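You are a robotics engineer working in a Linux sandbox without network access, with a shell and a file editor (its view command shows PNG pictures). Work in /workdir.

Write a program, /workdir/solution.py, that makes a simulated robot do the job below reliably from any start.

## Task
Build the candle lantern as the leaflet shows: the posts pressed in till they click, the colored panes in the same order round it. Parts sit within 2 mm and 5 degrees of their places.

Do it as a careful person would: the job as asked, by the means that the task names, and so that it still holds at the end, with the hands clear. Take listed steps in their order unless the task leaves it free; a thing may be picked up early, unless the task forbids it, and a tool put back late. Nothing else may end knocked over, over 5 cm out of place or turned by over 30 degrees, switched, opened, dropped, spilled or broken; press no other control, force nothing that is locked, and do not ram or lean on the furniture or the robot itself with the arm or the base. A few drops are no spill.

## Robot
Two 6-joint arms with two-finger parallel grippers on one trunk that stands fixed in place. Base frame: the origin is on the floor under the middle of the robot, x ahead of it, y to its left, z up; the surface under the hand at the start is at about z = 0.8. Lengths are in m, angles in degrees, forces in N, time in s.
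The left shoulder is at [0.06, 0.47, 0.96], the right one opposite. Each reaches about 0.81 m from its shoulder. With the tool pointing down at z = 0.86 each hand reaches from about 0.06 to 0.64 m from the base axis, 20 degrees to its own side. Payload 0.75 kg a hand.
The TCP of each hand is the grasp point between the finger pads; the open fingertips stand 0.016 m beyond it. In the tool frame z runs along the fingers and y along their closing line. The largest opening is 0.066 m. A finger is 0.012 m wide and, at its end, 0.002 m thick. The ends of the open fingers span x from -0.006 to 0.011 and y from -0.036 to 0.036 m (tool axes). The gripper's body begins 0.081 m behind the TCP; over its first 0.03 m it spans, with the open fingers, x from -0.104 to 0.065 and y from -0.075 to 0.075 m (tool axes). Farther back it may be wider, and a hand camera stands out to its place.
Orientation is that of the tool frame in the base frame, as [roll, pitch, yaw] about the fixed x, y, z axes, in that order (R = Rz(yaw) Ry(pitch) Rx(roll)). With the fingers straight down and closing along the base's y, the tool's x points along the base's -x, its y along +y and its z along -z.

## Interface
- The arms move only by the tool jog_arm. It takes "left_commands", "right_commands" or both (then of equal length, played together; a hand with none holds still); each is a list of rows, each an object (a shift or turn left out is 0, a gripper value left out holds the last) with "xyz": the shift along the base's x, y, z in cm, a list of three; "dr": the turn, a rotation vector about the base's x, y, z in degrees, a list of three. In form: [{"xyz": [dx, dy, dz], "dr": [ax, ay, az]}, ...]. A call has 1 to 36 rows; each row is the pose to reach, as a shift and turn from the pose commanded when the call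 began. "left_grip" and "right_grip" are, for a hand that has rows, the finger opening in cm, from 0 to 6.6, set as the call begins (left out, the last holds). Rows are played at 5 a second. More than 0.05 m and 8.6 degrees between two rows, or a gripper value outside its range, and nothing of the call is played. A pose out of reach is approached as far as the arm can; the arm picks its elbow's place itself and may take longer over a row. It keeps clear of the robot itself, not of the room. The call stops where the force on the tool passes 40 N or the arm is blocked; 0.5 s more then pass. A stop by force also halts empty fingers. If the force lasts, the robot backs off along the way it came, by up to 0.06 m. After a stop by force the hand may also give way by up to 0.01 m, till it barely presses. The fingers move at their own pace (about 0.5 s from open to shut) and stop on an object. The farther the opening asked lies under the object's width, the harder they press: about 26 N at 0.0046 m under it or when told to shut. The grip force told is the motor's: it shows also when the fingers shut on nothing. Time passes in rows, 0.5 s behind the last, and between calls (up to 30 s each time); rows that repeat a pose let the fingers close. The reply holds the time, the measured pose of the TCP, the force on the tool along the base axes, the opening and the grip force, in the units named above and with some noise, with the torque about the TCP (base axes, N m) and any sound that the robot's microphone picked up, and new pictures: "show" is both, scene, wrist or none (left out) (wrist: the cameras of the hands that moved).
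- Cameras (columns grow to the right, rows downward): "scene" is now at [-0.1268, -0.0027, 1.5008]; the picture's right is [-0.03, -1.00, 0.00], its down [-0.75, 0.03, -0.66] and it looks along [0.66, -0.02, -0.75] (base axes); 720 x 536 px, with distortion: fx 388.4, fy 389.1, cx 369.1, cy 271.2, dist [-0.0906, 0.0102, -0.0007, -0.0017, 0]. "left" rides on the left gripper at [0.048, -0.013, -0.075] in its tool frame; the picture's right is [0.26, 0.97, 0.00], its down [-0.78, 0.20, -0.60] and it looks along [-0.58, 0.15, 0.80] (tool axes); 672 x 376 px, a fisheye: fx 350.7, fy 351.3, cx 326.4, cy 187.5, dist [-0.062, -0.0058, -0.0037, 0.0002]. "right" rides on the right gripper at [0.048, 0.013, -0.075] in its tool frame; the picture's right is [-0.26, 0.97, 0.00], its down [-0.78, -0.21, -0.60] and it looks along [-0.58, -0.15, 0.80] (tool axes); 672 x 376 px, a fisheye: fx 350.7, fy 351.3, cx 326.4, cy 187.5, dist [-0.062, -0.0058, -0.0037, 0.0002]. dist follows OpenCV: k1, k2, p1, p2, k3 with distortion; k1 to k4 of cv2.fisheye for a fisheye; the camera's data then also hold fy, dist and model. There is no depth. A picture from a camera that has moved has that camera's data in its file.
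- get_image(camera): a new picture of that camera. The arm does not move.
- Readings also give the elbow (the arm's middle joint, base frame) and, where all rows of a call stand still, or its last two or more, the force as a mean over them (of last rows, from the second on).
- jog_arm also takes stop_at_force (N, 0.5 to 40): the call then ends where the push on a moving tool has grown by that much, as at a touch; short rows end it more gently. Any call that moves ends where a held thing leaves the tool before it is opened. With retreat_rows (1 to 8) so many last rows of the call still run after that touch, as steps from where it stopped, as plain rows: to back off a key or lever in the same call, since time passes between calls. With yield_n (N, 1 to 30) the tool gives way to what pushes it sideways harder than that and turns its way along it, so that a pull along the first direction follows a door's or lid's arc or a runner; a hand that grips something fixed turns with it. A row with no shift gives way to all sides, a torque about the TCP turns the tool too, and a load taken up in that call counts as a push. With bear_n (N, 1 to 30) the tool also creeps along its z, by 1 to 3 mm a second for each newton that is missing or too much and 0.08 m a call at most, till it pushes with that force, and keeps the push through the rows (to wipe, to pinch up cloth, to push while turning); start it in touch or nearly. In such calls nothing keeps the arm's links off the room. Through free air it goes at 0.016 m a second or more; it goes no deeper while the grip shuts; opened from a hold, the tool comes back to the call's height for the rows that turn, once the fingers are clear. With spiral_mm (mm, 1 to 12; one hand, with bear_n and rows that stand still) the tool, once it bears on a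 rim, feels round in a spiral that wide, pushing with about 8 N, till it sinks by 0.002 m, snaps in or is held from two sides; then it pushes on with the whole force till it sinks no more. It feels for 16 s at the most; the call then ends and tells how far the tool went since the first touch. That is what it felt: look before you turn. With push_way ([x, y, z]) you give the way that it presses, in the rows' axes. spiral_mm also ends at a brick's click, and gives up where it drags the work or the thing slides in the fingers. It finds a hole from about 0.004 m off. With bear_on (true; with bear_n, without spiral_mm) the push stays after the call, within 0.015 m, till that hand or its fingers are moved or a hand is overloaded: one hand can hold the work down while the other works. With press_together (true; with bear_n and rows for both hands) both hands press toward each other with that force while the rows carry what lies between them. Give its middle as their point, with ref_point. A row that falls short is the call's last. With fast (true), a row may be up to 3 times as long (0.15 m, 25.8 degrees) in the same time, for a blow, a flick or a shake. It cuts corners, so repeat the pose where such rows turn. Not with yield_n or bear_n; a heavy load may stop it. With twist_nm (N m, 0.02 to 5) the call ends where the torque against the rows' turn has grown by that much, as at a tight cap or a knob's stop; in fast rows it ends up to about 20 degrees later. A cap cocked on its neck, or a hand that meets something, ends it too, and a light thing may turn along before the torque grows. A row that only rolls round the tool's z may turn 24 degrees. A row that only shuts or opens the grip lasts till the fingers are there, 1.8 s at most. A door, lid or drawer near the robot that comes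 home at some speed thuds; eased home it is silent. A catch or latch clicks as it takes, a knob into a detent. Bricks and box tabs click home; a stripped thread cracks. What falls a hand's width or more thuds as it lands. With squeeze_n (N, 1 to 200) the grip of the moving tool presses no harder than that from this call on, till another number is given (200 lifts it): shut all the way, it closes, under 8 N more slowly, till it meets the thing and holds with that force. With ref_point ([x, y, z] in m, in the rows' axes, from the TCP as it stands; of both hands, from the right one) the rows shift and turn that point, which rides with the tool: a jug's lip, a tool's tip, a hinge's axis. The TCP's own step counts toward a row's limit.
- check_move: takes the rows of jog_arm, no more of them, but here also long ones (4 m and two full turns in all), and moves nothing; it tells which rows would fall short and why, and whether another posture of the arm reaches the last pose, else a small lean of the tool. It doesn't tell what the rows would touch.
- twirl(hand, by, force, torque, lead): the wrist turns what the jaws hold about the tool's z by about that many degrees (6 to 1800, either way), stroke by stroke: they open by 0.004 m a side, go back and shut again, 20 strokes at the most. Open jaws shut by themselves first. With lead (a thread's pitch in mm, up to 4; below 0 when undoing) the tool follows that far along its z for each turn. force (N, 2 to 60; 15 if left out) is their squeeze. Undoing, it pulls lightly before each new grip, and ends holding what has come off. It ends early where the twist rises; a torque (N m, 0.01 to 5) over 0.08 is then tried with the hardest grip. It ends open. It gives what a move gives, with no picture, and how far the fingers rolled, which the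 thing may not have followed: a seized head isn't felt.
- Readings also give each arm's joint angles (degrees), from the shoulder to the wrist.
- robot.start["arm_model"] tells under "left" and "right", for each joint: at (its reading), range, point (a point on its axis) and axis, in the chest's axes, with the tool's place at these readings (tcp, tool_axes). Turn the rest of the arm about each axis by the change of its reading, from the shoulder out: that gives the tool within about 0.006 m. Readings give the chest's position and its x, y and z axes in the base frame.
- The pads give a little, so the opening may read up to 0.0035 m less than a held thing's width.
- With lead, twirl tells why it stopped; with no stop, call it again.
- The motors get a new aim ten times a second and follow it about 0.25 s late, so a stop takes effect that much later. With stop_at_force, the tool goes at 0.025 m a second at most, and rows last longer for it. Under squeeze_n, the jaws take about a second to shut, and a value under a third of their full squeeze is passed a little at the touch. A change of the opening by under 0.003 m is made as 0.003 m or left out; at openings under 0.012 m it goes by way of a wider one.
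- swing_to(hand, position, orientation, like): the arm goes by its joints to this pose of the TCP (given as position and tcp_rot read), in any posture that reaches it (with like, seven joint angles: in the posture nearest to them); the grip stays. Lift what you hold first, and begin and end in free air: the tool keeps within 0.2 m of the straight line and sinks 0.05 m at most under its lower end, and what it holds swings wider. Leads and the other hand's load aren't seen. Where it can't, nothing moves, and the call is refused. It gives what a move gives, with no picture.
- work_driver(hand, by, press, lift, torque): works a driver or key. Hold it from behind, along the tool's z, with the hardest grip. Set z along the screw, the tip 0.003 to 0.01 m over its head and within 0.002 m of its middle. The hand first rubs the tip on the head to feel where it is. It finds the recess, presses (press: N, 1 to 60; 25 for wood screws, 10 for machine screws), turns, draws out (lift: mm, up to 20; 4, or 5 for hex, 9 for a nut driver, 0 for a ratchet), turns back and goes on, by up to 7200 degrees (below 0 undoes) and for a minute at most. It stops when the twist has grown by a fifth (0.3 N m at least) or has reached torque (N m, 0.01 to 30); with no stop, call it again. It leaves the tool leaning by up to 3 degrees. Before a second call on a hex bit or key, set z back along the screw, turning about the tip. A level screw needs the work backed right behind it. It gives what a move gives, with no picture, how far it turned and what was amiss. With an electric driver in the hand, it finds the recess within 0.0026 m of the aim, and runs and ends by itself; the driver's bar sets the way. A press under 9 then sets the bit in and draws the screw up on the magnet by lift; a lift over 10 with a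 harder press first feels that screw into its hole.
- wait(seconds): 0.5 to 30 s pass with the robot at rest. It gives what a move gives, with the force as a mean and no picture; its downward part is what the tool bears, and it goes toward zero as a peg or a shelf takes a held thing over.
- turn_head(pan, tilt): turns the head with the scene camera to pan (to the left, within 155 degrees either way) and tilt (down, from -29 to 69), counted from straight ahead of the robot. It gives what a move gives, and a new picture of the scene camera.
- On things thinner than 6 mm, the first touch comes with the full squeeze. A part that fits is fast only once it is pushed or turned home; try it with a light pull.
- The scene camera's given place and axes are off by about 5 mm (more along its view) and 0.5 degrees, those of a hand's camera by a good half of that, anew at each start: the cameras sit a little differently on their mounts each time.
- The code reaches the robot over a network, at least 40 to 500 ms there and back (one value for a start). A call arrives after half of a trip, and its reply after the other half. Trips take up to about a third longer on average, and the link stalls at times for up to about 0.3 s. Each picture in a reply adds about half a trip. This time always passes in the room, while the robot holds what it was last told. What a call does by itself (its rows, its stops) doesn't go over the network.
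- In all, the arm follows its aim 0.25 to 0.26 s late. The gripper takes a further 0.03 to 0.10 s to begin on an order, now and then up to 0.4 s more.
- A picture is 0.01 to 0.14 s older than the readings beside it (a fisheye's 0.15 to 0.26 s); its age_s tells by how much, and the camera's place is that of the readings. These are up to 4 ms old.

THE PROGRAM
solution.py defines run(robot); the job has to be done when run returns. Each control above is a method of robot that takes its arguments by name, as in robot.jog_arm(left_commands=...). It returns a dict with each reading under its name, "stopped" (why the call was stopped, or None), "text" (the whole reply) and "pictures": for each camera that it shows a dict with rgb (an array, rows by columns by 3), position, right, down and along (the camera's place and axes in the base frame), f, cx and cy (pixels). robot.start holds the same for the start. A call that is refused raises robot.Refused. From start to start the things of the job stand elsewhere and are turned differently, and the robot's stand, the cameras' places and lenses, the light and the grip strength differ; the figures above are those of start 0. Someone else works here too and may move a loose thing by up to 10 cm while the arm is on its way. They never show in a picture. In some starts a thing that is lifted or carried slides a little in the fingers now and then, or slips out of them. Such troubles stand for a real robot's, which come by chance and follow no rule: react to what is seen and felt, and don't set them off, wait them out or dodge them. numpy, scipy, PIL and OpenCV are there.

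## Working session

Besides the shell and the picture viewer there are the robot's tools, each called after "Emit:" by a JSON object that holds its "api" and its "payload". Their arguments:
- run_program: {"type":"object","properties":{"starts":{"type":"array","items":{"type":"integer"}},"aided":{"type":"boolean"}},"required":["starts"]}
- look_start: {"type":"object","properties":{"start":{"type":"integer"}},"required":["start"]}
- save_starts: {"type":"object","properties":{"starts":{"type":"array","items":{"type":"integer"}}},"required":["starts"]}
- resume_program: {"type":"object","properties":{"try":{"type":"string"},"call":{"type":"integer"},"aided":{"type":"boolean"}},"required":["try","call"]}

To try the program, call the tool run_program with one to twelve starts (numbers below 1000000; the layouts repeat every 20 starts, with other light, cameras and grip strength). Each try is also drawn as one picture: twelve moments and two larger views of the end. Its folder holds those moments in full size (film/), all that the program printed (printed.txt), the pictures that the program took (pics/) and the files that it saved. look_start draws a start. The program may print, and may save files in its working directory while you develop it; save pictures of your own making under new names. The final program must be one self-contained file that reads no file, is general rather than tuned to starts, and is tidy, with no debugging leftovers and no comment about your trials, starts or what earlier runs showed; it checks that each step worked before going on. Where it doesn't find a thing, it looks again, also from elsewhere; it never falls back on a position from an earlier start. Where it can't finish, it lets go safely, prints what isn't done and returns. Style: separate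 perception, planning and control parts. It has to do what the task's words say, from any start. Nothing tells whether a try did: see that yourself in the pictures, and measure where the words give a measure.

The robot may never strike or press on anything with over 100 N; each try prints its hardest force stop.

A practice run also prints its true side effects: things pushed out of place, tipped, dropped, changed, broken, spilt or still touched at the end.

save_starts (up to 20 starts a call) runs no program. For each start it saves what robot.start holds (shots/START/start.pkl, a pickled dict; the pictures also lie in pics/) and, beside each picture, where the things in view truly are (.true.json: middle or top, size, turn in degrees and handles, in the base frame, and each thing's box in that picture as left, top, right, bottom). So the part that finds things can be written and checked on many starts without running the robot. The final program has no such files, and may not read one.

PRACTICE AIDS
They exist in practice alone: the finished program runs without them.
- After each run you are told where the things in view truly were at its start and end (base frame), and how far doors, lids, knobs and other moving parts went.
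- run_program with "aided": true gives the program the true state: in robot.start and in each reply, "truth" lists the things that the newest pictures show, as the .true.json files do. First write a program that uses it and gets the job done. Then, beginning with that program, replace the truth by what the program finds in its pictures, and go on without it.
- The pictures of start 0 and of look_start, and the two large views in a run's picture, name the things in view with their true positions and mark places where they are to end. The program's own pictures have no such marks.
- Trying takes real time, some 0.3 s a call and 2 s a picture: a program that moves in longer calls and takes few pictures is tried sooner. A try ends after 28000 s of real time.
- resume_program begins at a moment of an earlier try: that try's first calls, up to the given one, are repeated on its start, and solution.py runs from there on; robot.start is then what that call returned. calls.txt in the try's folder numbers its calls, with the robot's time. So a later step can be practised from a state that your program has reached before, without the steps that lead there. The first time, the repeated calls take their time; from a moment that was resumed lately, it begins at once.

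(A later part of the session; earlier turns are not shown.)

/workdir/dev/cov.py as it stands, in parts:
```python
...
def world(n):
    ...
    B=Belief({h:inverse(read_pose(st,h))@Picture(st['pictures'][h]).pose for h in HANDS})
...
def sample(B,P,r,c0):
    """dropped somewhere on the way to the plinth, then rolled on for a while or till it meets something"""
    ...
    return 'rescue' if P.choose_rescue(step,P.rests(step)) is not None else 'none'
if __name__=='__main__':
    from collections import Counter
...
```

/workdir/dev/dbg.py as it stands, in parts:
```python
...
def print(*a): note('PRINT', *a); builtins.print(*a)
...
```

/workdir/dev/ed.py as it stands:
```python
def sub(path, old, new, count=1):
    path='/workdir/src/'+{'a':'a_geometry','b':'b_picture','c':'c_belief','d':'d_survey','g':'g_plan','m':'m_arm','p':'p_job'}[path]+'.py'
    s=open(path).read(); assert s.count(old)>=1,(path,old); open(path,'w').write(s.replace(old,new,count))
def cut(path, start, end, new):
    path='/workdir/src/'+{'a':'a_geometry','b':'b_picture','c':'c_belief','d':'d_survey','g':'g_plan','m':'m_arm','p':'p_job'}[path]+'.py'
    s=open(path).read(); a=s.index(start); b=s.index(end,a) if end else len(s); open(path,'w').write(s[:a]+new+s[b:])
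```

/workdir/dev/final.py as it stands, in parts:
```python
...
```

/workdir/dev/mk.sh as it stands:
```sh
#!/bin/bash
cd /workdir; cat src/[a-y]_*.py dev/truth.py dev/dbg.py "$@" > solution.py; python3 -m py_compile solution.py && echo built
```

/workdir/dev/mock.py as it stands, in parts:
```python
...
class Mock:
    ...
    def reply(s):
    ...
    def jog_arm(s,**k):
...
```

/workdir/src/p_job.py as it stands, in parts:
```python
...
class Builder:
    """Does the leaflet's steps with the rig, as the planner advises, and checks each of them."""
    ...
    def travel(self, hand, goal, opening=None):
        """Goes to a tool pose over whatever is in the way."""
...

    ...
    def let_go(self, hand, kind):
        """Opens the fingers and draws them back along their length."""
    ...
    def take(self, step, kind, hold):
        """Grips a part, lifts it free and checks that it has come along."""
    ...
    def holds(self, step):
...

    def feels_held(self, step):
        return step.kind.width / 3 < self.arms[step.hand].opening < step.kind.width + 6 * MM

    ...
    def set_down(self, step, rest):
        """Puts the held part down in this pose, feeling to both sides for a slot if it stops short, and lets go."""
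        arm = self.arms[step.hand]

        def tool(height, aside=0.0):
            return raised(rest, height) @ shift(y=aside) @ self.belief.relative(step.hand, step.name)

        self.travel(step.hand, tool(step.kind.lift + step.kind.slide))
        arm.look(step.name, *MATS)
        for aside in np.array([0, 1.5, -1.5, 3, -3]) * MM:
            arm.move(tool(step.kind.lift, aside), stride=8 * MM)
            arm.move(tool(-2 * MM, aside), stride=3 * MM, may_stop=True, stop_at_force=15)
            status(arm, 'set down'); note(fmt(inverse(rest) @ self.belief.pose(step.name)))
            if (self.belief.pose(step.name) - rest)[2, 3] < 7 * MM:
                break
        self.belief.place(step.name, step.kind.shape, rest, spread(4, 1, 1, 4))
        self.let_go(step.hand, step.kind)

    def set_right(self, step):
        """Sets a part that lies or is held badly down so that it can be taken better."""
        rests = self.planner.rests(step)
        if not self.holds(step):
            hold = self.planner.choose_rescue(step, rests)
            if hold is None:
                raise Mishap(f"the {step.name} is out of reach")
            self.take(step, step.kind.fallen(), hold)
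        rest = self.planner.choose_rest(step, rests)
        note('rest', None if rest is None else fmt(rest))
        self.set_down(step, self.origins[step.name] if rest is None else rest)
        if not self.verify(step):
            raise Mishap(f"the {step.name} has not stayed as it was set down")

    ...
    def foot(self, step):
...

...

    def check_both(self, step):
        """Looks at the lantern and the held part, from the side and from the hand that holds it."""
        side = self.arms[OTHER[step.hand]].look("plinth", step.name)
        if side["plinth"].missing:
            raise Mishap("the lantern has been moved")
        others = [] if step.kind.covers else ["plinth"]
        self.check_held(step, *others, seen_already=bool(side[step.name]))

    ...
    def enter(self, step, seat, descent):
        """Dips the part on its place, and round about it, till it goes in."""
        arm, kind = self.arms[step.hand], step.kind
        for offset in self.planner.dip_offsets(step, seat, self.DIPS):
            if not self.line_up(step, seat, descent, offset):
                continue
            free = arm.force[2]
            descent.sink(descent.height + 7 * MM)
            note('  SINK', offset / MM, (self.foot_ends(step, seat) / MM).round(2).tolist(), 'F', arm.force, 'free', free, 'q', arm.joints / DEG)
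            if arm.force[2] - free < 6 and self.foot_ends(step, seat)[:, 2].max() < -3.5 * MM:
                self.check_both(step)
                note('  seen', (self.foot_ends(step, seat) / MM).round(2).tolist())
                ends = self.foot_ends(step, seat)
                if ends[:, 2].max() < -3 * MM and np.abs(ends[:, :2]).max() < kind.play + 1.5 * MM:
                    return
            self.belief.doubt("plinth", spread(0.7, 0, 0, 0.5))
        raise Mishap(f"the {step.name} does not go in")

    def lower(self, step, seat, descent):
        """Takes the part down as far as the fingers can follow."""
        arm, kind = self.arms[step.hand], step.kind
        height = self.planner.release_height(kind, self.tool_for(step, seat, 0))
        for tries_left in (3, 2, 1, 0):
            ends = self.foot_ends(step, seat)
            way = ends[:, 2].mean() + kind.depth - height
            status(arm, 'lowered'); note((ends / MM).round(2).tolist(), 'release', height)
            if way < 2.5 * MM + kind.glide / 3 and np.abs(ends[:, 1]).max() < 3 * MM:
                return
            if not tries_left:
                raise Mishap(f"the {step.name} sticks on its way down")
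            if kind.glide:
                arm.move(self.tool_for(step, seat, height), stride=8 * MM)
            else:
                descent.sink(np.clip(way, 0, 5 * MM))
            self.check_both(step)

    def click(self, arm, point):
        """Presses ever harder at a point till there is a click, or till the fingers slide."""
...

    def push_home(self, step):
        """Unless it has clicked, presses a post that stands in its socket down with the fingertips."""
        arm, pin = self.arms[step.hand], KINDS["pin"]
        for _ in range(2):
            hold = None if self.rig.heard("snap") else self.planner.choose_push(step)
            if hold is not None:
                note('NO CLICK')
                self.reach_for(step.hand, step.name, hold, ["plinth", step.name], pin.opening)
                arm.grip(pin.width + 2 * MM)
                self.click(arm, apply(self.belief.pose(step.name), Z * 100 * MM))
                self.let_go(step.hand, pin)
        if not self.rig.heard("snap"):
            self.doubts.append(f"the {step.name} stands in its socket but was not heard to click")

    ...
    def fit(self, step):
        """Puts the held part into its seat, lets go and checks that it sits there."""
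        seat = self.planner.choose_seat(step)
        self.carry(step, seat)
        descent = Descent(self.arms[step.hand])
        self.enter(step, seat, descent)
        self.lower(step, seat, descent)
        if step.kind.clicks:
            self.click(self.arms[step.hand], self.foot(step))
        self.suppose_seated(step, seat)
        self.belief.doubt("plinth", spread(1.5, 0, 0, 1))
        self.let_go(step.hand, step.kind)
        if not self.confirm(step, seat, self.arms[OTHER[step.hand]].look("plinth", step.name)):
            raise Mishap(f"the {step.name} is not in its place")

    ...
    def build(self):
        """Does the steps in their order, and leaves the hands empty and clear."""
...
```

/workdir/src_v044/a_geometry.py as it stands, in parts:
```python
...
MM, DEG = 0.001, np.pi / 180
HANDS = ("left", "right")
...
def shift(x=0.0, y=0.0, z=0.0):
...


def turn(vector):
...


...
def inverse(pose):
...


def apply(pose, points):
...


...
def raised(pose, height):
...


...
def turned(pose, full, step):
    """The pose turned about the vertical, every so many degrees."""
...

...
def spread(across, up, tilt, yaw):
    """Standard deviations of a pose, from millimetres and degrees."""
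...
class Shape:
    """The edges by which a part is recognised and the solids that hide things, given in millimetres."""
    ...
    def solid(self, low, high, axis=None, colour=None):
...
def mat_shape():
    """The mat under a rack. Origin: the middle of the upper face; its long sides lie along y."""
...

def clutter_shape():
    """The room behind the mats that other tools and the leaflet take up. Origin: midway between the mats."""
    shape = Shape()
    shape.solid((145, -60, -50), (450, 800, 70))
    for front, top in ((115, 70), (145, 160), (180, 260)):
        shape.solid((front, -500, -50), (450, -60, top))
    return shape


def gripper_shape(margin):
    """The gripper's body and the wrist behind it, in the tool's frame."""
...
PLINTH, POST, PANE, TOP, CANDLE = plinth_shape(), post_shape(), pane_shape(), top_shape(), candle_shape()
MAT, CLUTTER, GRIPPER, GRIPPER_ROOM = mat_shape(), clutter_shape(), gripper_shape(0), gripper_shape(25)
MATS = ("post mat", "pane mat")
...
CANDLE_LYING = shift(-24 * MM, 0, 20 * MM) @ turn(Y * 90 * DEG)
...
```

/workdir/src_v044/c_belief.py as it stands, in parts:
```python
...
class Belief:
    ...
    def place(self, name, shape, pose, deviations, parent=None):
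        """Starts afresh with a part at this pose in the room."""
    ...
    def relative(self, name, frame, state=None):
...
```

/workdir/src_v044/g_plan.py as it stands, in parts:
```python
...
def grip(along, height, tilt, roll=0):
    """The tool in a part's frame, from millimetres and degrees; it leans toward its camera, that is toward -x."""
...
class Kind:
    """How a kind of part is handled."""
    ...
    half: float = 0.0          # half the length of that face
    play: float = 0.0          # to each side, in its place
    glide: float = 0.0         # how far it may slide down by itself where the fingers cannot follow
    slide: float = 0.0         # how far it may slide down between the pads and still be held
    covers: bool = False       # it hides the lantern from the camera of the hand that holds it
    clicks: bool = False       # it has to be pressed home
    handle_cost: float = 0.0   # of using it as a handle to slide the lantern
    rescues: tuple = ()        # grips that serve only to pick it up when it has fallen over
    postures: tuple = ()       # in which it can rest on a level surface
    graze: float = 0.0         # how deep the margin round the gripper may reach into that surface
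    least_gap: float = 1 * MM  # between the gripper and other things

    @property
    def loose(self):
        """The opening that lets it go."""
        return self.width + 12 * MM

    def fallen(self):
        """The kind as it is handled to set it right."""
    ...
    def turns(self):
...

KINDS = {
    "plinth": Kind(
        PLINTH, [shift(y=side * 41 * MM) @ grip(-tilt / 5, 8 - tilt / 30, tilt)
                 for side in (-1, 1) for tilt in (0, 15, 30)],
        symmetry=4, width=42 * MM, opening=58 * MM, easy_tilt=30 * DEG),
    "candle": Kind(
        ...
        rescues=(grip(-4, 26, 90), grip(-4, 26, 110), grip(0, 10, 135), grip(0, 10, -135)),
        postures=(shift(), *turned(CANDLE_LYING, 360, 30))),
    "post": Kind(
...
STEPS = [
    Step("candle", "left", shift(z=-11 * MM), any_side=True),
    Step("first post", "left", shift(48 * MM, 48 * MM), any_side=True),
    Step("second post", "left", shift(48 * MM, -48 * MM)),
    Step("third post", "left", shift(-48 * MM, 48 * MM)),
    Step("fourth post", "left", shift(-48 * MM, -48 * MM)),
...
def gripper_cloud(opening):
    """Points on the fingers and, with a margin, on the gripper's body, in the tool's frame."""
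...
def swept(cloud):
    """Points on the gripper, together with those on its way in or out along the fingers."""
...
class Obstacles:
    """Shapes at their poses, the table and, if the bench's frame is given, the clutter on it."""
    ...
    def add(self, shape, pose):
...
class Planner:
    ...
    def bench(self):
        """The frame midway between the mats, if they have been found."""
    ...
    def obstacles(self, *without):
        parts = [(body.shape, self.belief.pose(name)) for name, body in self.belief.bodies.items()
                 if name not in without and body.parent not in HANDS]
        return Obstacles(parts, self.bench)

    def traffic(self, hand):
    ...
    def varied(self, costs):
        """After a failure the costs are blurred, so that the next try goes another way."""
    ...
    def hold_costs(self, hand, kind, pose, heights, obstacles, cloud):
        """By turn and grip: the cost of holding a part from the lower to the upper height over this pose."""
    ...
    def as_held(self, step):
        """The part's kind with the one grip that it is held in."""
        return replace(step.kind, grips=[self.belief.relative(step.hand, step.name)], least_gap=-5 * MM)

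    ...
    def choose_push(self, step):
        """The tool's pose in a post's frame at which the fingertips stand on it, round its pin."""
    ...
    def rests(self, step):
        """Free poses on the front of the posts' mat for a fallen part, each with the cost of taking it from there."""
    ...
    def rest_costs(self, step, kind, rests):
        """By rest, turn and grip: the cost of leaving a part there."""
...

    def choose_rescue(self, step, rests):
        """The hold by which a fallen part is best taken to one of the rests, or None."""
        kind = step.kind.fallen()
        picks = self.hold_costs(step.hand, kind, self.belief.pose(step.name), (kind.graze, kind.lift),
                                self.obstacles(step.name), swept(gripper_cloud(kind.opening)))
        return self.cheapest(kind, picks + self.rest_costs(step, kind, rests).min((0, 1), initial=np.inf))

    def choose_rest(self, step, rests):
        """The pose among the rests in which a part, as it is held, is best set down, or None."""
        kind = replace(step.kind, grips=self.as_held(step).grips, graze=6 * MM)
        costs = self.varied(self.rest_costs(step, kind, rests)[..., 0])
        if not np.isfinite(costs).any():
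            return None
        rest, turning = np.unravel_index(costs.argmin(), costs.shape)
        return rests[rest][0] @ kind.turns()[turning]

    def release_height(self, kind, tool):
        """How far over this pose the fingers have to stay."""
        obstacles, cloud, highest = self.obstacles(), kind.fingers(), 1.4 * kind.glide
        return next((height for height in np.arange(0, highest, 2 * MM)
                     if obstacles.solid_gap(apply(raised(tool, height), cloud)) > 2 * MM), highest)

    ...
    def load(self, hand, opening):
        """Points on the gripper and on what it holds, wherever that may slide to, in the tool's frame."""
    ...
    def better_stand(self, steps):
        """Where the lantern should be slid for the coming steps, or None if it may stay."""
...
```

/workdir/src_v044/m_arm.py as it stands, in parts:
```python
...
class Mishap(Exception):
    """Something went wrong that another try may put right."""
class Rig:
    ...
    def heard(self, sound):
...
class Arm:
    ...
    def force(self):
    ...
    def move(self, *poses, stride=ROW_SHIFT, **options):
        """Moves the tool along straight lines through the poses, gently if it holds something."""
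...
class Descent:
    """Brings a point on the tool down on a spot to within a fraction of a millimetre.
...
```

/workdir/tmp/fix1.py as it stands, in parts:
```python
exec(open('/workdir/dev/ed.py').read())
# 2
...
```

View /workdir/tmp/strip.png

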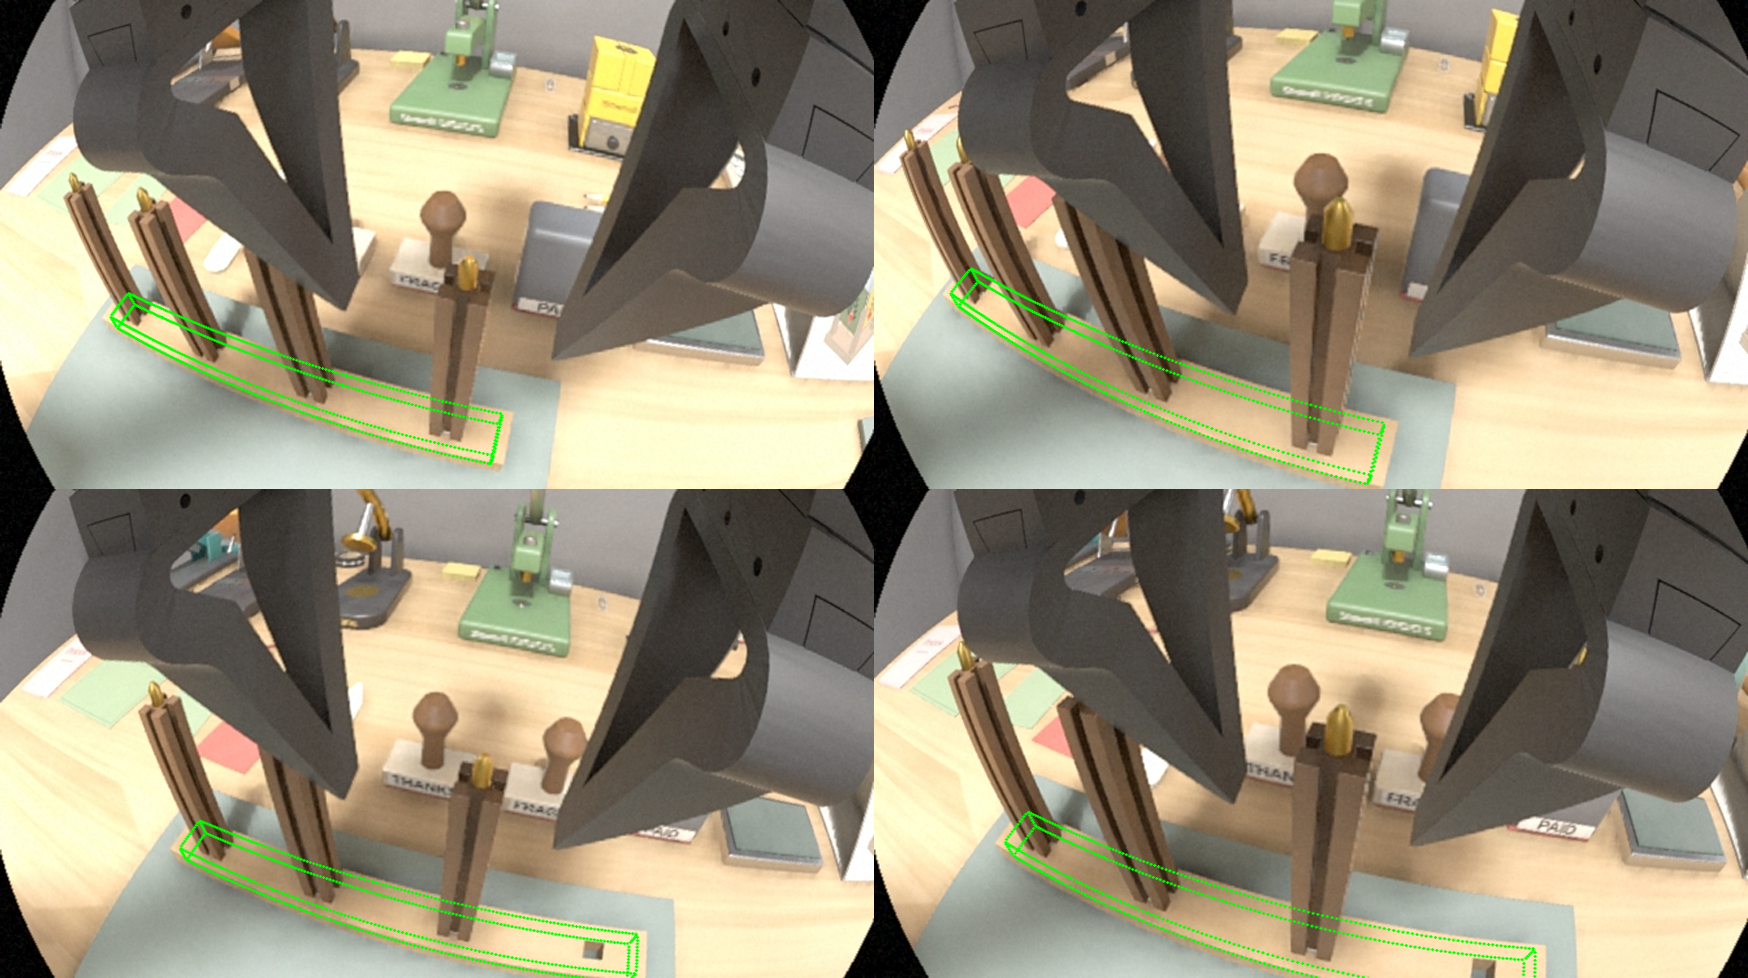

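```bash
cd /workdir && cat > dev/cov2.py <<'E'
"""which grips reach a fallen candle: python3 dev/cov2.py N LAYOUTS..."""
import sys
_t=open('/workdir/dev/cov.py').read(); exec(_t[:_t.index("if __name__")].replace('<.013','<.015').replace('<.13)','<.135)'))
RACK=Shape(); RACK.solid((40,-135,0),(70,135,12))
def end(out,tilt=0):   # closing along the axis, the tool coming from +x
    return shift(0,0,24*MM)@turn(X*90*DEG)@grip(0,out,0)
C={}
for k,g in enumerate(KINDS['candle'].fallen().grips): C['old%d'%k]=(g,53.5)
for h,t in [(36,60),(30,75),(40,75),(38,90),(12,90),(12,110),(14,120),(8,150),(12,-120),(26,-110),(26,-90),(38,-90),(12,-90),(32,-70),(36,-55),(36,-45),(8,-150)]: C['s%d_%d'%(h,t)]=(grip(-4*np.sign(t) if abs(t)<125 else 0,h,t),53.5)
for out in (6,12,17): C['e%d'%out]=(end(out),64)
res=[]
for n in map(int,sys.argv[2:]):
    B,P=world(n)
    if 'candle' not in B.bodies: continue
    r=np.random.default_rng(n); c0=B.pose('candle')[:2,3]; step=STEPS[0]
    goal=P.better_stand([s for s in STEPS if s.hand=='left'])
    if goal is not None: B.place('plinth',PLINTH,goal@inverse(P.quarter),spread(1,1,1,1))
    for k in range(int(sys.argv[1])):
        pose=sample(B,P,r,c0); O=P.obstacles('candle'); O.add(RACK,B.pose(MATS[0])); row={}
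        for name,(g,op) in C.items():
            kind=replace(step.kind,grips=[g],symmetry=24 if name[0]=='e' else 12)
            up=np.array([(pose@h)[2,2]<0 for h in kind.holds()[:,0]])
            cost=P.hold_costs('left',kind,pose,(.003,.015),O,swept(gripper_cloud(op*MM)))[:,0]
            if name[0]=='e': cost=np.minimum(cost,P.hold_costs('left',replace(kind,grips=[g@turn(Z*np.pi)]),pose,(.003,.015),O,swept(gripper_cloud(op*MM)))[:,0])
            row[name]=cost.min()
        res.append((n,apply(inverse(B.pose(MATS[0])),apply(pose,Z*.024)),np.arctan2(pose[1,2],pose[0,2]),apply(inverse(B.pose(MATS[0])),B.pose('plinth')[:3,3]),row))
    print(n,flush=True)
pickle.dump(res,open('/workdir/tmp/cov2_%s.pkl'%sys.argv[2],'wb'))
E
export OMP_NUM_THREADS=1; (timeout 560 python3 dev/cov2.py 25 0 2 4 6 8 10 12 14 16 18 > tmp/c0.txt 2>&1 &  timeout 560 python3 dev/cov2.py 25 1 3 5 7 9 11 13 15 > tmp/c1.txt 2>&1; wait); tail -n 3 tmp/c0.txt tmp/c1.txt
```

```text
==> tmp/c0.txt <==
14
16
18

==> tmp/c1.txt <==
11
13
15
```

```bash
cd /workdir && cat > dev/cov3.py <<'E'
import pickle,numpy as np
np.set_printoptions(suppress=True,precision=0,linewidth=200)
R=pickle.load(open('tmp/cov2_0.pkl','rb'))+pickle.load(open('tmp/cov2_1.pkl','rb'))
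names=list(R[0][-1]); A=np.array([[r[-1][k] for k in names] for r in R])
for lim in (np.inf,2.0):
    F=A<lim; old=F[:,[k.startswith('old') for k in names]].any(1)
    print('limit',lim,'n',len(R),'old',old.mean().round(3),'all',F.any(1).mean().round(3))
    got=old.copy()
    for _ in range(7):
        j=(F&~got[:,None]).sum(0).argmax(); got|=F[:,j]; print('  +',names[j],got.mean().round(3))
F=np.isfinite(A)
for r,f in zip(R,F):
    if not f.any(): print(r[0],r[1]*1000,round(np.degrees(r[2])),r[3][:2]*1000)
E
python3 dev/cov3.py
```

```text
limit inf n 450 old 0.88 all 0.984
  + e17 0.978
  + s12_90 0.98
  + s12_-120 0.982
  + s38_-90 0.984
  + old0 0.984
  + old0 0.984
  + old0 0.984
limit 2.0 n 450 old 0.838 all 0.96
  + e17 0.958
  + s12_90 0.96
  + old0 0.96
  + old0 0.96
  + old0 0.96
  + old0 0.96
  + old0 0.96
10 [103.  79.  12.] 27 [ -37. -236.]
10 [110.  59.  12.] -113 [ -37. -236.]
10 [104. 104.  12.] -97 [ -37. -236.]
10 [104.  45.  12.] -52 [ -37. -236.]
10 [147.  82.  12.] 167 [ -37. -236.]
10 [104. -55.  12.] -129 [ -37. -236.]
10 [117. -64.  12.] 6 [ -37. -236.]
```

```bash
cd /workdir && cp -r src src_v047 && python3 - <<'E'
exec(open('dev/ed.py').read())
# --- geometry: the rack's strip
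sub('a','''def clutter_shape():''','''def rack_shape():
    """The strip that the posts stand in, in the frame of its mat."""
    shape = Shape()
    shape.solid((40, -135, 0), (70, 135, 12))
    return shape


def clutter_shape():''')
sub('a','''MAT, CLUTTER, GRIPPER, GRIPPER_ROOM = mat_shape(), clutter_shape(), gripper_shape(0), gripper_shape(25)''',
'''MAT, RACK, CLUTTER = mat_shape(), rack_shape(), clutter_shape()
GRIPPER, GRIPPER_ROOM = gripper_shape(0), gripper_shape(25)''')
# --- planning
sub('g','''    postures: tuple = ()       # in which''','''    makeshifts: tuple = ()     # other kinds as which it can then be taken, where there is no room for those grips
    postures: tuple = ()       # in which''')
sub('g','''KINDS = {
''','''CANDLE_BY_ENDS = Kind(
    CANDLE, [shift(z=24 * MM) @ turn(X * side * 90 * DEG) @ grip(0, 17, 0) for side in (-1, 1)],
    symmetry=24, width=48 * MM, opening=64 * MM, easy_tilt=90 * DEG, lift=15 * MM, graze=3 * MM)

KINDS = {
''')
sub('g','''        postures=(shift(), *turned(CANDLE_LYING, 360, 30))),''','''        makeshifts=(CANDLE_BY_ENDS,), postures=(shift(), *turned(CANDLE_LYING, 360, 30))),''')
sub('g','''                 if name not in without and body.parent not in HANDS]
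        return Obstacles(parts, self.bench)''','''                 if name not in without and body.parent not in HANDS]
        racks = [(RACK, pose) for shape, pose in parts if shape is MAT and pose[1, 3] > self.bench[1, 3]]
        return Obstacles(parts + racks, self.bench)''')
sub('g','''        return replace(step.kind, grips=[self.belief.relative(step.hand, step.name)], least_gap=-5 * MM)''',
'''        return replace(step.kind, grips=[self.belief.relative(step.hand, step.name)], least_gap=-5 * MM,
                       width=max(step.kind.width, self.belief.openings[step.hand]))''')
cut('g','''    def choose_rescue''','''    def release_height''','''    def choose_rescue(self, step, rests):
        """The kind and the hold by which a fallen part is best taken to one of the rests, or None."""
        options = []
        for kind in (step.kind.fallen(), *step.kind.makeshifts):
            picks = self.hold_costs(step.hand, kind, self.belief.pose(step.name), (kind.graze, kind.lift),
                                    self.obstacles(step.name), swept(gripper_cloud(kind.opening)))
            costs = self.varied(picks + self.rest_costs(step, kind, rests).min((0, 1), initial=np.inf))
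            options.append((costs.min(), kind, kind.holds().reshape(-1, 4, 4)[costs.argmin()]))
        cost, *rescue = min(options, key=lambda option: option[0])
        return rescue if np.isfinite(cost) else None

    def choose_rest(self, step, rests):
        """The pose among the rests in which a part, as it is held, is best set down, or None."""
        kind = replace(self.as_held(step), graze=6 * MM, least_gap=step.kind.least_gap)
        costs = self.varied(self.rest_costs(step, kind, rests)[..., 0])
        if not np.isfinite(costs).any():
            return None
        rest, turning = np.unravel_index(costs.argmin(), costs.shape)
        return rests[rest][0] @ kind.turns()[turning]

''')
# --- job
sub('p','''        return step.kind.width / 3 < self.arms[step.hand].opening < step.kind.width + 6 * MM''',
'''        widest = max(kind.width for kind in (step.kind, *step.kind.makeshifts))
        return step.kind.width / 3 < self.arms[step.hand].opening < widest + 6 * MM''')
sub('p','''        arm = self.arms[step.hand]

        def tool(height, aside=0.0):
            return raised(rest, height) @ shift(y=aside) @ self.belief.relative(step.hand, step.name)

        self.travel(step.hand, tool(step.kind.lift + step.kind.slide))''','''        arm, kind = self.arms[step.hand], self.planner.as_held(step)

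        def tool(height, aside=0.0):
            return raised(rest, height) @ shift(y=aside) @ self.belief.relative(step.hand, step.name)

        self.travel(step.hand, tool(kind.lift + kind.slide))''')
sub('p','''            arm.move(tool(step.kind.lift, aside), stride=8 * MM)''','''            arm.move(tool(kind.lift, aside), stride=8 * MM)''')
sub('p','''        self.belief.place(step.name, step.kind.shape, rest, spread(4, 1, 1, 4))
        self.let_go(step.hand, step.kind)''','''        self.belief.place(step.name, kind.shape, rest, spread(4, 1, 1, 4))
        self.let_go(step.hand, kind)''')
sub('p','''            hold = self.planner.choose_rescue(step, rests)
            if hold is None:
                raise Mishap(f"the {step.name} is out of reach")
            self.take(step, step.kind.fallen(), hold)''','''            rescue = self.planner.choose_rescue(step, rests)
            if rescue is None:
                raise Mishap(f"the {step.name} is out of reach")
            self.take(step, *rescue)''')
sub('p','''    def check_both(self, step):''','''    def clicked(self, step):
        return step.kind.clicks and self.rig.heard("snap")

    def check_both(self, step):''')
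sub('p','''            if arm.force[2] - free < 6 and self.foot_ends''','''            if self.clicked(step):
                return
            if arm.force[2] - free < 6 and self.foot_ends''')
sub('p','''            if way < 2.5 * MM + kind.glide / 3 and np.abs(ends[:, 1]).max() < 3 * MM:''','''            if self.clicked(step) or way < 2.5 * MM + kind.glide / 3 and np.abs(ends[:, 1]).max() < 3 * MM:''')
sub('p','''            hold = None if self.rig.heard("snap") else self.planner.choose_push(step)''','''            hold = None if self.clicked(step) else self.planner.choose_push(step)''')
sub('p','''        if not self.rig.heard("snap"):
            self.doubts''','''        if not self.clicked(step):
            self.doubts''')
sub('p','''    def push_home(self, step):''','''    def insert(self, step, seat):
        """Gets the held part in and down. A post that has clicked is home, whatever else goes wrong."""
        descent = Descent(self.arms[step.hand])
        try:
            self.enter(step, seat, descent)
            self.lower(step, seat, descent)
            if step.kind.clicks:
                self.click(self.arms[step.hand], self.foot(step))
        except Mishap:
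            if not self.clicked(step):
                raise

    def push_home(self, step):''')
sub('p','''        descent = Descent(self.arms[step.hand])
        self.enter(step, seat, descent)
        self.lower(step, seat, descent)
        if step.kind.clicks:
            self.click(self.arms[step.hand], self.foot(step))
        self.suppose_seated''','''        self.insert(step, seat)
        self.suppose_seated''')
E
diff <(cat src_v047/*) <(cat src/*) | grep -c '^[<>]'; cat runs/048_start147/printed.txt; wc -l runs/048_start147/calls.txt
```

```text
87
While fitting the third post: the third post sticks on its way down.
While fitting the third post: the left arm was stopped: stopped in row 10 (left hand): the force on the tool passed its limit at 40 N (the readings are from after the stop); the commanded pose is now the measured one.
While fitting the third post: the left arm was stopped: stopped in row 6 (left hand): the force on the tool passed its limit at 40 N (the readings are from after the stop); the commanded pose is now the measured one.
While fitting the third post: the left arm was stopped: stopped in row 7 (left hand): the force on the tool passed its limit at 40 N (the readings are from after the stop); the commanded pose is now the measured one.
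While fitting the third post: the left arm was stopped: stopped in row 5 (left hand): the force on the tool passed its limit at 40 N (the readings are from after the stop); the commanded pose is now the measured one.
While putting a part back: the left arm was stopped: stopped in row 7 (left hand): the force on the tool passed its limit at 40 N (the readings are from after the stop); the commanded pose is now the measured one.
While taking the left hand away: the left arm was stopped: stopped in row 4 (left hand): the force on the tool passed its limit at 40 N (the readings are from after the stop); the commanded pose is now the measured one.
Not done: the third post is not fitted; the fourth post is not fitted; the pink pane is not fitted; the blue pane is not fitted; the green pane is not fitted; the yellow pane is not fitted; the top is not fitted.
268 runs/048_start147/calls.txt
```

View /workdir/runs/048_start147/film.png

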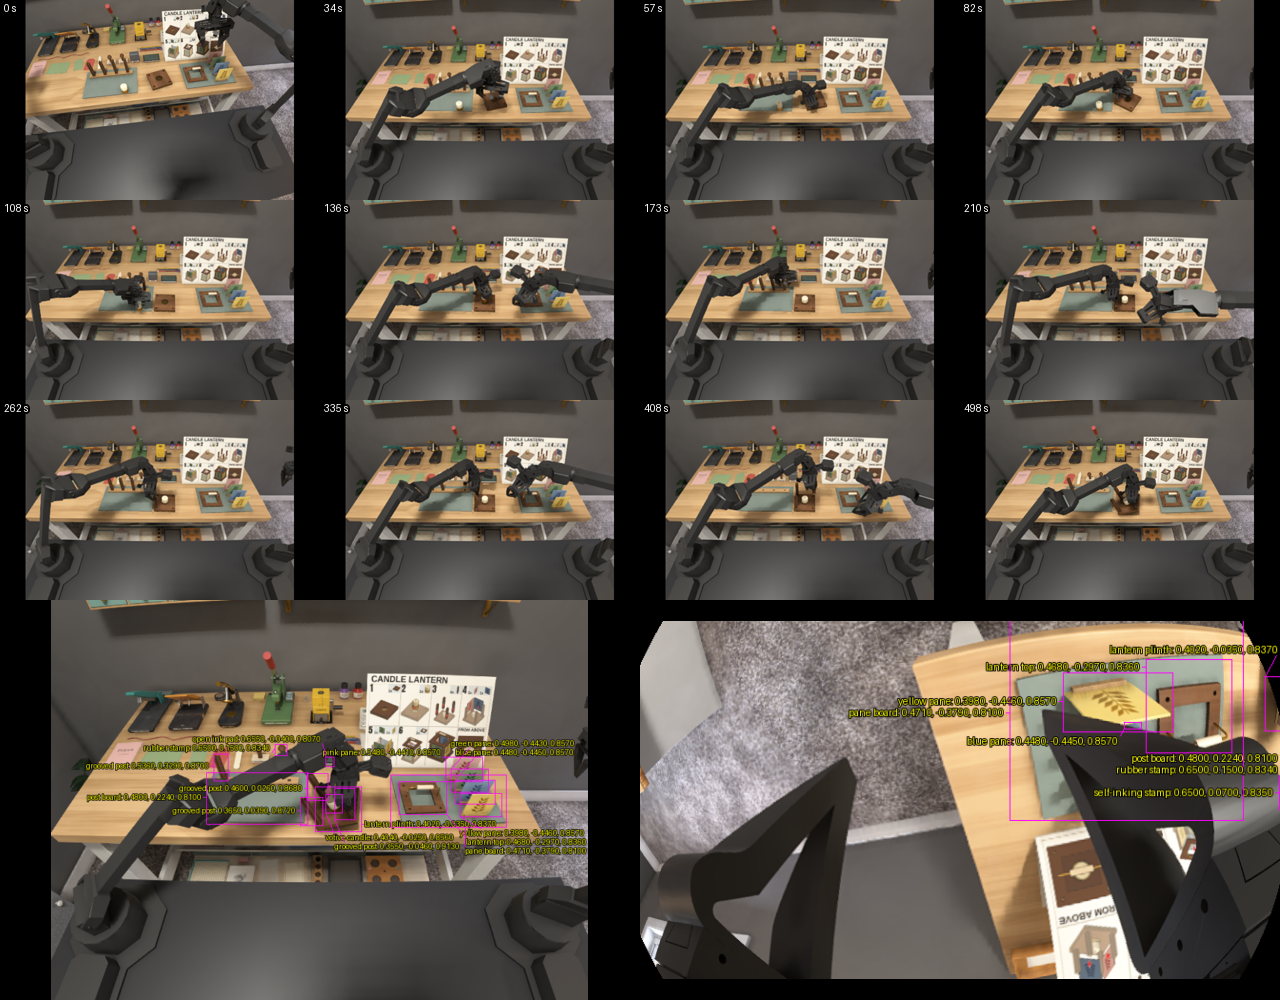

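```bash
cd /workdir && tail -n 48 runs/048_start147/calls.txt | tr '\n' ';'; ls runs/048_start147/pics | tail -n 24 | grep png | tr '\n' ' '
```

```text
221 431.3 s get_image;222 434.0 s jog_arm;223 434.0 s get_image;224 435.0 s get_image;225 437.6 s jog_arm;226 437.7 s get_image;227 438.4 s get_image;228 440.6 s jog_arm;229 440.7 s get_image;230 441.3 s get_image;231 443.4 s jog_arm;232 443.5 s get_image;233 444.1 s get_image;234 446.2 s jog_arm;235 446.3 s get_image;236 446.9 s get_image;237 449.8 s jog_arm;238 449.9 s get_image;239 450.8 s get_image;240 453.5 s jog_arm;241 453.6 s get_image;242 454.2 s get_image;243 456.3 s jog_arm;244 456.4 s get_image;245 457.4 s get_image;246 460.3 s jog_arm;247 460.3 s get_image;248 461.1 s get_image;249 463.8 s jog_arm;250 463.9 s get_image;251 464.6 s get_image;252 467.1 s jog_arm;253 467.2 s get_image;254 468.1 s get_image;255 471.0 s jog_arm;256 471.1 s get_image;257 471.9 s get_image;258 480.3 s jog_arm;259 481.0 s swing_to;260 484.2 s jog_arm;261 485.0 s swing_to;262 487.2 s jog_arm;263 487.9 s swing_to;264 490.5 s jog_arm;265 491.3 s swing_to;266 493.2 s jog_arm;267 496.0 s jog_arm;268 497.6 s jog_arm;278_right.png 279_left.png 281_right.png 282_left.png 284_right.png 285_left.png 287_right.png 288_left.png 290_right.png 291_left.png 293_right.png 294_left.png 
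```

```bash
cd /workdir && cat > solution.py <<'E'
def run(robot):
    print({k: v for k, v in robot.start.items() if k not in ('pictures', 'truth', 'arm_model')})
    r = robot.jog_arm(left_commands=[{"xyz": [0, 0, 0]}] * 4, left_grip=3.0)
    print(r['text'])
    r = robot.jog_arm(left_commands=[{"xyz": [0, 0, k]} for k in range(1, 9)], show="both")
    print(r.get('heard'), [(t['name'], t['centre'], t['tilt']) for t in r.get('truth', []) if 'post' in t['name'] or 'plinth' in t['name']])
E
```

```text
(no output)
```

Emit:
{"api": "resume_program", "payload": {"try": "048_start147", "call": 249, "aided": true}}

```text
start 147: the program ran to its end; ended at 467 s after 2 calls; force stops 0; side effects: none; picture: runs/049_start147/film.png
truly, at the start (base frame, m): lantern plinth middle [0.455, -0.069, 0.809], turned 14.0 degrees; votive candle middle [0.396, 0.137, 0.832], turned 32.0 degrees; blue pane middle [0.448, -0.445, 0.857], turned -88.0 degrees; pink pane middle [0.548, -0.441, 0.857], turned -88.0 degrees; yellow pane middle [0.398, -0.446, 0.857], turned -88.0 degrees; green pane middle [0.498, -0.443, 0.857], turned -88.0 degrees; lantern top middle [0.468, -0.297, 0.836], turned -88.0 degrees; grooved post middle [0.538, 0.328, 0.87], turned -91.0 degrees; grooved post middle [0.537, 0.258, 0.87], turned -91.0 degrees; grooved post middle [0.537, 0.188, 0.87], turned -91.0 degrees; grooved post middle [0.536, 0.118, 0.87], turned -91.0 degrees; pane board middle [0.471, -0.379, 0.81], turned -88.0 degrees; card blank middle [0.67, 0.605, 0.8], turned -94.0 degrees; booklet middle [0.69, 0.765, 0.801], turned -87.0 degrees; gift tag middle [0.68, 0.465, 0.8], turned -84.0 degrees; leaflet middle [0.708, -0.34, 0.933], turned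 -90.0 degrees
truly, at the end (base frame, m): lantern plinth middle [0.437, -0.01, 0.809], turned 87.0 degrees; votive candle middle [0.436, -0.009, 0.831], turned -24.0 degrees; blue pane middle [0.448, -0.445, 0.857], turned -88.0 degrees; pink pane middle [0.548, -0.441, 0.857], turned -88.0 degrees; yellow pane middle [0.398, -0.446, 0.857], turned -88.0 degrees; green pane middle [0.498, -0.443, 0.857], turned -88.0 degrees; lantern top middle [0.468, -0.297, 0.836], turned -88.0 degrees; grooved post middle [0.536, 0.329, 0.87], turned -90.0 degrees; grooved post middle [0.387, -0.055, 0.87], turned 88.0 degrees; grooved post middle [0.487, 0.036, 0.869], turned 178.0 degrees; grooved post middle [0.392, 0.041, 0.869], turned 178.0 degrees; open ink pad middle [0.655, -0.04, 0.807], turned -90.0 degrees; self-inking stamp middle [0.65, 0.07, 0.835], turned -90.0 degrees; post board middle [0.48, 0.224, 0.81], turned -90.0 degrees; pane board middle [0.471, -0.379, 0.81], turned -88.0 degrees; rubber stamp middle [0.65, 0.15, 0.834], turned -90.0 degrees
sition: [0.2469, -0.2265, 1.0227]\nright_tcp_rot: [177.8, 33.3, -129.7]\nright_contact_force: [-1.1, -0.1, -0.5]\nright_moment: [0.01, 0.02, -0.05]\nright_width: 0.0659\nright_grasp_force: 0.0\nright_joint angles: [51.6, -29.7, 0.0, 131.3, 2.1, 45.1, -0.4]\nright_elbow: [-0.0001, -0.5461, 1.2498]\nleft joints allow a turn about the tool's z of: [140.0, -200.0]\nchest position: [0.0001, -0.0, 0.96]\nchest axes: [[1.0, 0.0, 0.0001], [0.0, 1.0, 0.0], [-0.0001, 0.0, 1.0]]\nhead pan, tilt: [-0.1, 50.1]", 'time_s': 463.8, 'left_position': [0.3864, -0.0619, 0.8626], 'left_tcp_rot': [-178.2, 12.5, 94.3], 'left_contact_force': [-2.7, 5.6, 4.3], 'left_moment': [0.13, 0.04, -0.1], 'left_width': 0.0151, 'left_grasp_force':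 30.6, 'left_joint angles': [56.0, 59.6, 0.0, 31.1, 7.8, 79.4, -30.7], 'left_elbow': [0.221, 0.2301, 1.0611], 'right_position': [0.2469, -0.2265, 1.0227], 'right_tcp_rot': [177.8, 33.3, -129.7], 'right_contact_force': [-1.1, -0.1, -0.5], 'right_moment': [0.01, 0.02, -0.05], 'right_width': 0.0659, 'right_grasp_force': 0.0, 'right_joint angles': [51.6, -29.7, 0.0, 131.3, 2.1, 45.1, -0.4], 'right_elbow': [-0.0001, -0.5461, 1.2498], "left joints allow a turn about the tool's z of": [140.0, -200.0], 'chest position': [0.0001, -0.0, 0.96], 'chest axes': [[1.0, 0.0, 0.0001], [0.0, 1.0, 0.0], [-0.0001, 0.0, 1.0]], 'head pan, tilt': [-0.1, 50.1]}
time_s: 465.4
left_position: [0.3872, -0.0623, 0.8594]
left_tcp_rot: [-178.5, 12.7, 94.4]
left_contact_force: [2.0, -3.9, 1.6]
left_mean force: [1.15, -1.67, 2.22]
left_moment: [0.09, 0.04, -0.03]
left_width: 0.0302
left_grasp_force: 0.2
left_joint angles: [56.0, 59.6, 0.0, 31.5, 7.6, 78.7, -30.7]
left_elbow: [0.2211, 0.2299, 1.0601]
right_position: [0.2469, -0.2265, 1.0227]
right_tcp_rot: [177.8, 33.3, -129.7]
right_contact_force: [-0.3, -0.1, -0.3]
right_mean force: [-0.6, 0.12, 0.05]
right_moment: [-0.01, 0.02, -0.03]
right_width: 0.0659
right_grasp_force: 0.1
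right_joint angles: [51.6, -29.7, 0.0, 131.3, 2.1, 45.1, -0.4]
right_elbow: [-0.0001, -0.5461, 1.2498]
left joints allow a turn about the tool's z of: [140.0, -200.0]
chest position: [0.0001, -0.0, 0.96]
chest axes: [[1.0, 0.0, 0.0], [0.0, 1.0, 0.0], [0.0, 0.0, 1.0]]
head pan, tilt: [-0.1, 50.1]
None [('lantern plinth', [0.437, -0.01, 0.809], 0), ('grooved post', [0.536, 0.329, 0.87], 0), ('grooved post', [0.387, -0.055, 0.87], 0), ('grooved post', [0.487, 0.036, 0.869], 0), ('grooved post', [0.392, 0.041, 0.869], 0), ('post board', [0.48, 0.224, 0.81], 0)]
```

```bash
cd /workdir && cat > solution.py <<'E'
def run(robot):
    s = robot.start
    print(s.get('heard'), s['left_position'], s['left_contact_force'])
    r = robot.jog_arm(left_commands=[{"xyz": [0, 0, 0]}] * 4, left_grip=3.0)
    print(r.get('heard'))
    r = robot.jog_arm(left_commands=[{"xyz": [0, 0, k]} for k in range(1, 9)], show="both")
    print(r.get('heard'), [(t['name'], t['centre'], t['tilt']) for t in r.get('truth', []) if 'post' in t['name'] or 'plinth' in t['name']])
E
```

```text
(no output)
```

Emit:
{"api": "resume_program", "payload": {"try": "048_start147", "call": 255, "aided": true}}

```text
start 147: the program ran to its end; ended at 474 s after 2 calls; force stops 0; side effects: none; picture: runs/050_start147/film.png
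truly, at the start (base frame, m): lantern plinth middle [0.455, -0.069, 0.809], turned 14.0 degrees; votive candle middle [0.396, 0.137, 0.832], turned 32.0 degrees; blue pane middle [0.448, -0.445, 0.857], turned -88.0 degrees; pink pane middle [0.548, -0.441, 0.857], turned -88.0 degrees; yellow pane middle [0.398, -0.446, 0.857], turned -88.0 degrees; green pane middle [0.498, -0.443, 0.857], turned -88.0 degrees; lantern top middle [0.468, -0.297, 0.836], turned -88.0 degrees; grooved post middle [0.538, 0.328, 0.87], turned -91.0 degrees; grooved post middle [0.537, 0.258, 0.87], turned -91.0 degrees; grooved post middle [0.537, 0.188, 0.87], turned -91.0 degrees; grooved post middle [0.536, 0.118, 0.87], turned -91.0 degrees; pane board middle [0.471, -0.379, 0.81], turned -88.0 degrees; card blank middle [0.67, 0.605, 0.8], turned -94.0 degrees; booklet middle [0.69, 0.765, 0.801], turned -87.0 degrees; gift tag middle [0.68, 0.465, 0.8], turned -84.0 degrees; leaflet middle [0.708, -0.34, 0.933], turned -90.0 degrees
truly, at the end (base frame, m): lantern plinth middle [0.437, -0.01, 0.809], turned 87.0 degrees; votive candle middle [0.436, -0.01, 0.831], turned -23.0 degrees; blue pane middle [0.448, -0.445, 0.857], turned -88.0 degrees; pink pane middle [0.548, -0.441, 0.857], turned -88.0 degrees; yellow pane middle [0.398, -0.446, 0.857], turned -88.0 degrees; green pane middle [0.498, -0.443, 0.857], turned -88.0 degrees; lantern top middle [0.468, -0.297, 0.836], turned -88.0 degrees; grooved post middle [0.536, 0.329, 0.87], turned -90.0 degrees; grooved post middle [0.387, -0.056, 0.869], turned 88.0 degrees; grooved post middle [0.487, 0.036, 0.869], turned 178.0 degrees; grooved post middle [0.391, 0.04, 0.869], turned 178.0 degrees; open ink pad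 middle [0.655, -0.04, 0.807], turned -90.0 degrees; self-inking stamp middle [0.65, 0.07, 0.835], turned -90.0 degrees; post board middle [0.48, 0.224, 0.81], turned -90.0 degrees; pane board middle [0.471, -0.379, 0.81], turned -88.0 degrees; rubber stamp middle [0.65, 0.15, 0.834], turned -90.0 degrees
snap [0.3867, -0.0637, 0.8614] [2.9, -3.9, 11.7]
None
None [('lantern plinth', [0.437, -0.01, 0.809], 0), ('grooved post', [0.536, 0.329, 0.87], 0), ('grooved post', [0.387, -0.056, 0.869], 0), ('grooved post', [0.487, 0.036, 0.869], 0), ('grooved post', [0.391, 0.04, 0.869], 0), ('post board', [0.48, 0.224, 0.81], 0)]
```

```bash
cd /workdir && sed -n 28,37p runs/048_start146/calls.txt && cat > dev/y8.py <<'E'
def experiment(robot):
    """the first steps from a resumed moment"""
    start = dict(robot.wait(seconds=.5)); start['pictures'] = {h: robot.get_image(camera=h)['pictures'][h] for h in HANDS}
    robot.start = start
    b = Builder(robot)
    class Enough(Exception): pass
    real_do = b.do
    def do(step, again):
        if STEPS.index(step) >= 1: raise Enough
        real_do(step, again)
    b.do = do
    try: b.build()
    except Enough: pass
    except Exception:
        import traceback; print(traceback.format_exc())
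    print('END', b.rig.reply['time_s'], 'left', [s.name for s in b.steps][:1])
E
dev/mk.sh dev/y8.py
```

```text
28 77.8 s jog_arm
29 77.9 s get_image
30 79.8 s jog_arm
31 79.9 s get_image
32 82.1 s jog_arm
33 83.7 s jog_arm
34 85.5 s jog_arm
35 85.6 s get_image
36 90.7 s jog_arm
37 92.2 s jog_arm
built
```

Emit:
{"api": "resume_program", "payload": {"try": "048_start146", "call": 40, "aided": true}}

```text
start 146: the program ran to its end; ended at 300 s after 78 calls; force stops 0; side effects: none; picture: runs/051_start146/film.png
truly, at the start (base frame, m): lantern plinth middle [0.465, -0.051, 0.809], turned -168.0 degrees; votive candle middle [0.413, 0.131, 0.832], turned -179.0 degrees; blue pane middle [0.452, -0.414, 0.857], turned -93.0 degrees; pink pane middle [0.552, -0.42, 0.857], turned -93.0 degrees; yellow pane middle [0.402, -0.411, 0.857], turned -93.0 degrees; green pane middle [0.502, -0.417, 0.857], turned -93.0 degrees; lantern top middle [0.506, -0.252, 0.836], turned -64.0 degrees; grooved post middle [0.539, 0.339, 0.87], turned -90.0 degrees; grooved post middle [0.539, 0.269, 0.87], turned -90.0 degrees; grooved post middle [0.539, 0.199, 0.87], turned -90.0 degrees; grooved post middle [0.539, 0.129, 0.87], turned -90.0 degrees; pane board middle [0.481, -0.35, 0.81], turned -93.0 degrees; card blank middle [0.67, 0.605, 0.8], turned -94.0 degrees; leaflet middle [0.708, -0.34, 0.933], turned -90.0 degrees; booklet middle [0.69, 0.765, 0.801], turned -87.0 degrees; open ink pad middle [0.655, -0.04, 0.807], turned -90.0 degrees
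truly, at the end (base frame, m): lantern plinth middle [0.45, -0.014, 0.809], turned -169.0 degrees; votive candle middle [0.45, -0.014, 0.831], turned 27.0 degrees; blue pane middle [0.452, -0.414, 0.857], turned -93.0 degrees; pink pane middle [0.552, -0.42, 0.857], turned -93.0 degrees; yellow pane middle [0.402, -0.411, 0.857], turned -93.0 degrees; green pane middle [0.502, -0.417, 0.857], turned -93.0 degrees; lantern top middle [0.506, -0.252, 0.836], turned -64.0 degrees; grooved post middle [0.539, 0.339, 0.87], turned -90.0 degrees; grooved post middle [0.539, 0.269, 0.87], turned -90.0 degrees; grooved post middle [0.539, 0.199, 0.87], turned -90.0 degrees; grooved post middle [0.539, 0.129, 0.87], turned -90.0 degrees; pane board middle [0.481, -0.35, 0.81], turned -93.0 degrees; open ink pad middle [0.655, -0.04, 0.807], turned -90.0 degrees; self-inking stamp middle [0.65, 0.07, 0.835], turned -90.0 degrees; post board middle [0.484, 0.234, 0.81], turned -90.0 degrees; leaflet middle [0.708, -0.34, 0.933], turned -90.0 degrees
END 299.8 left ['first post']
```

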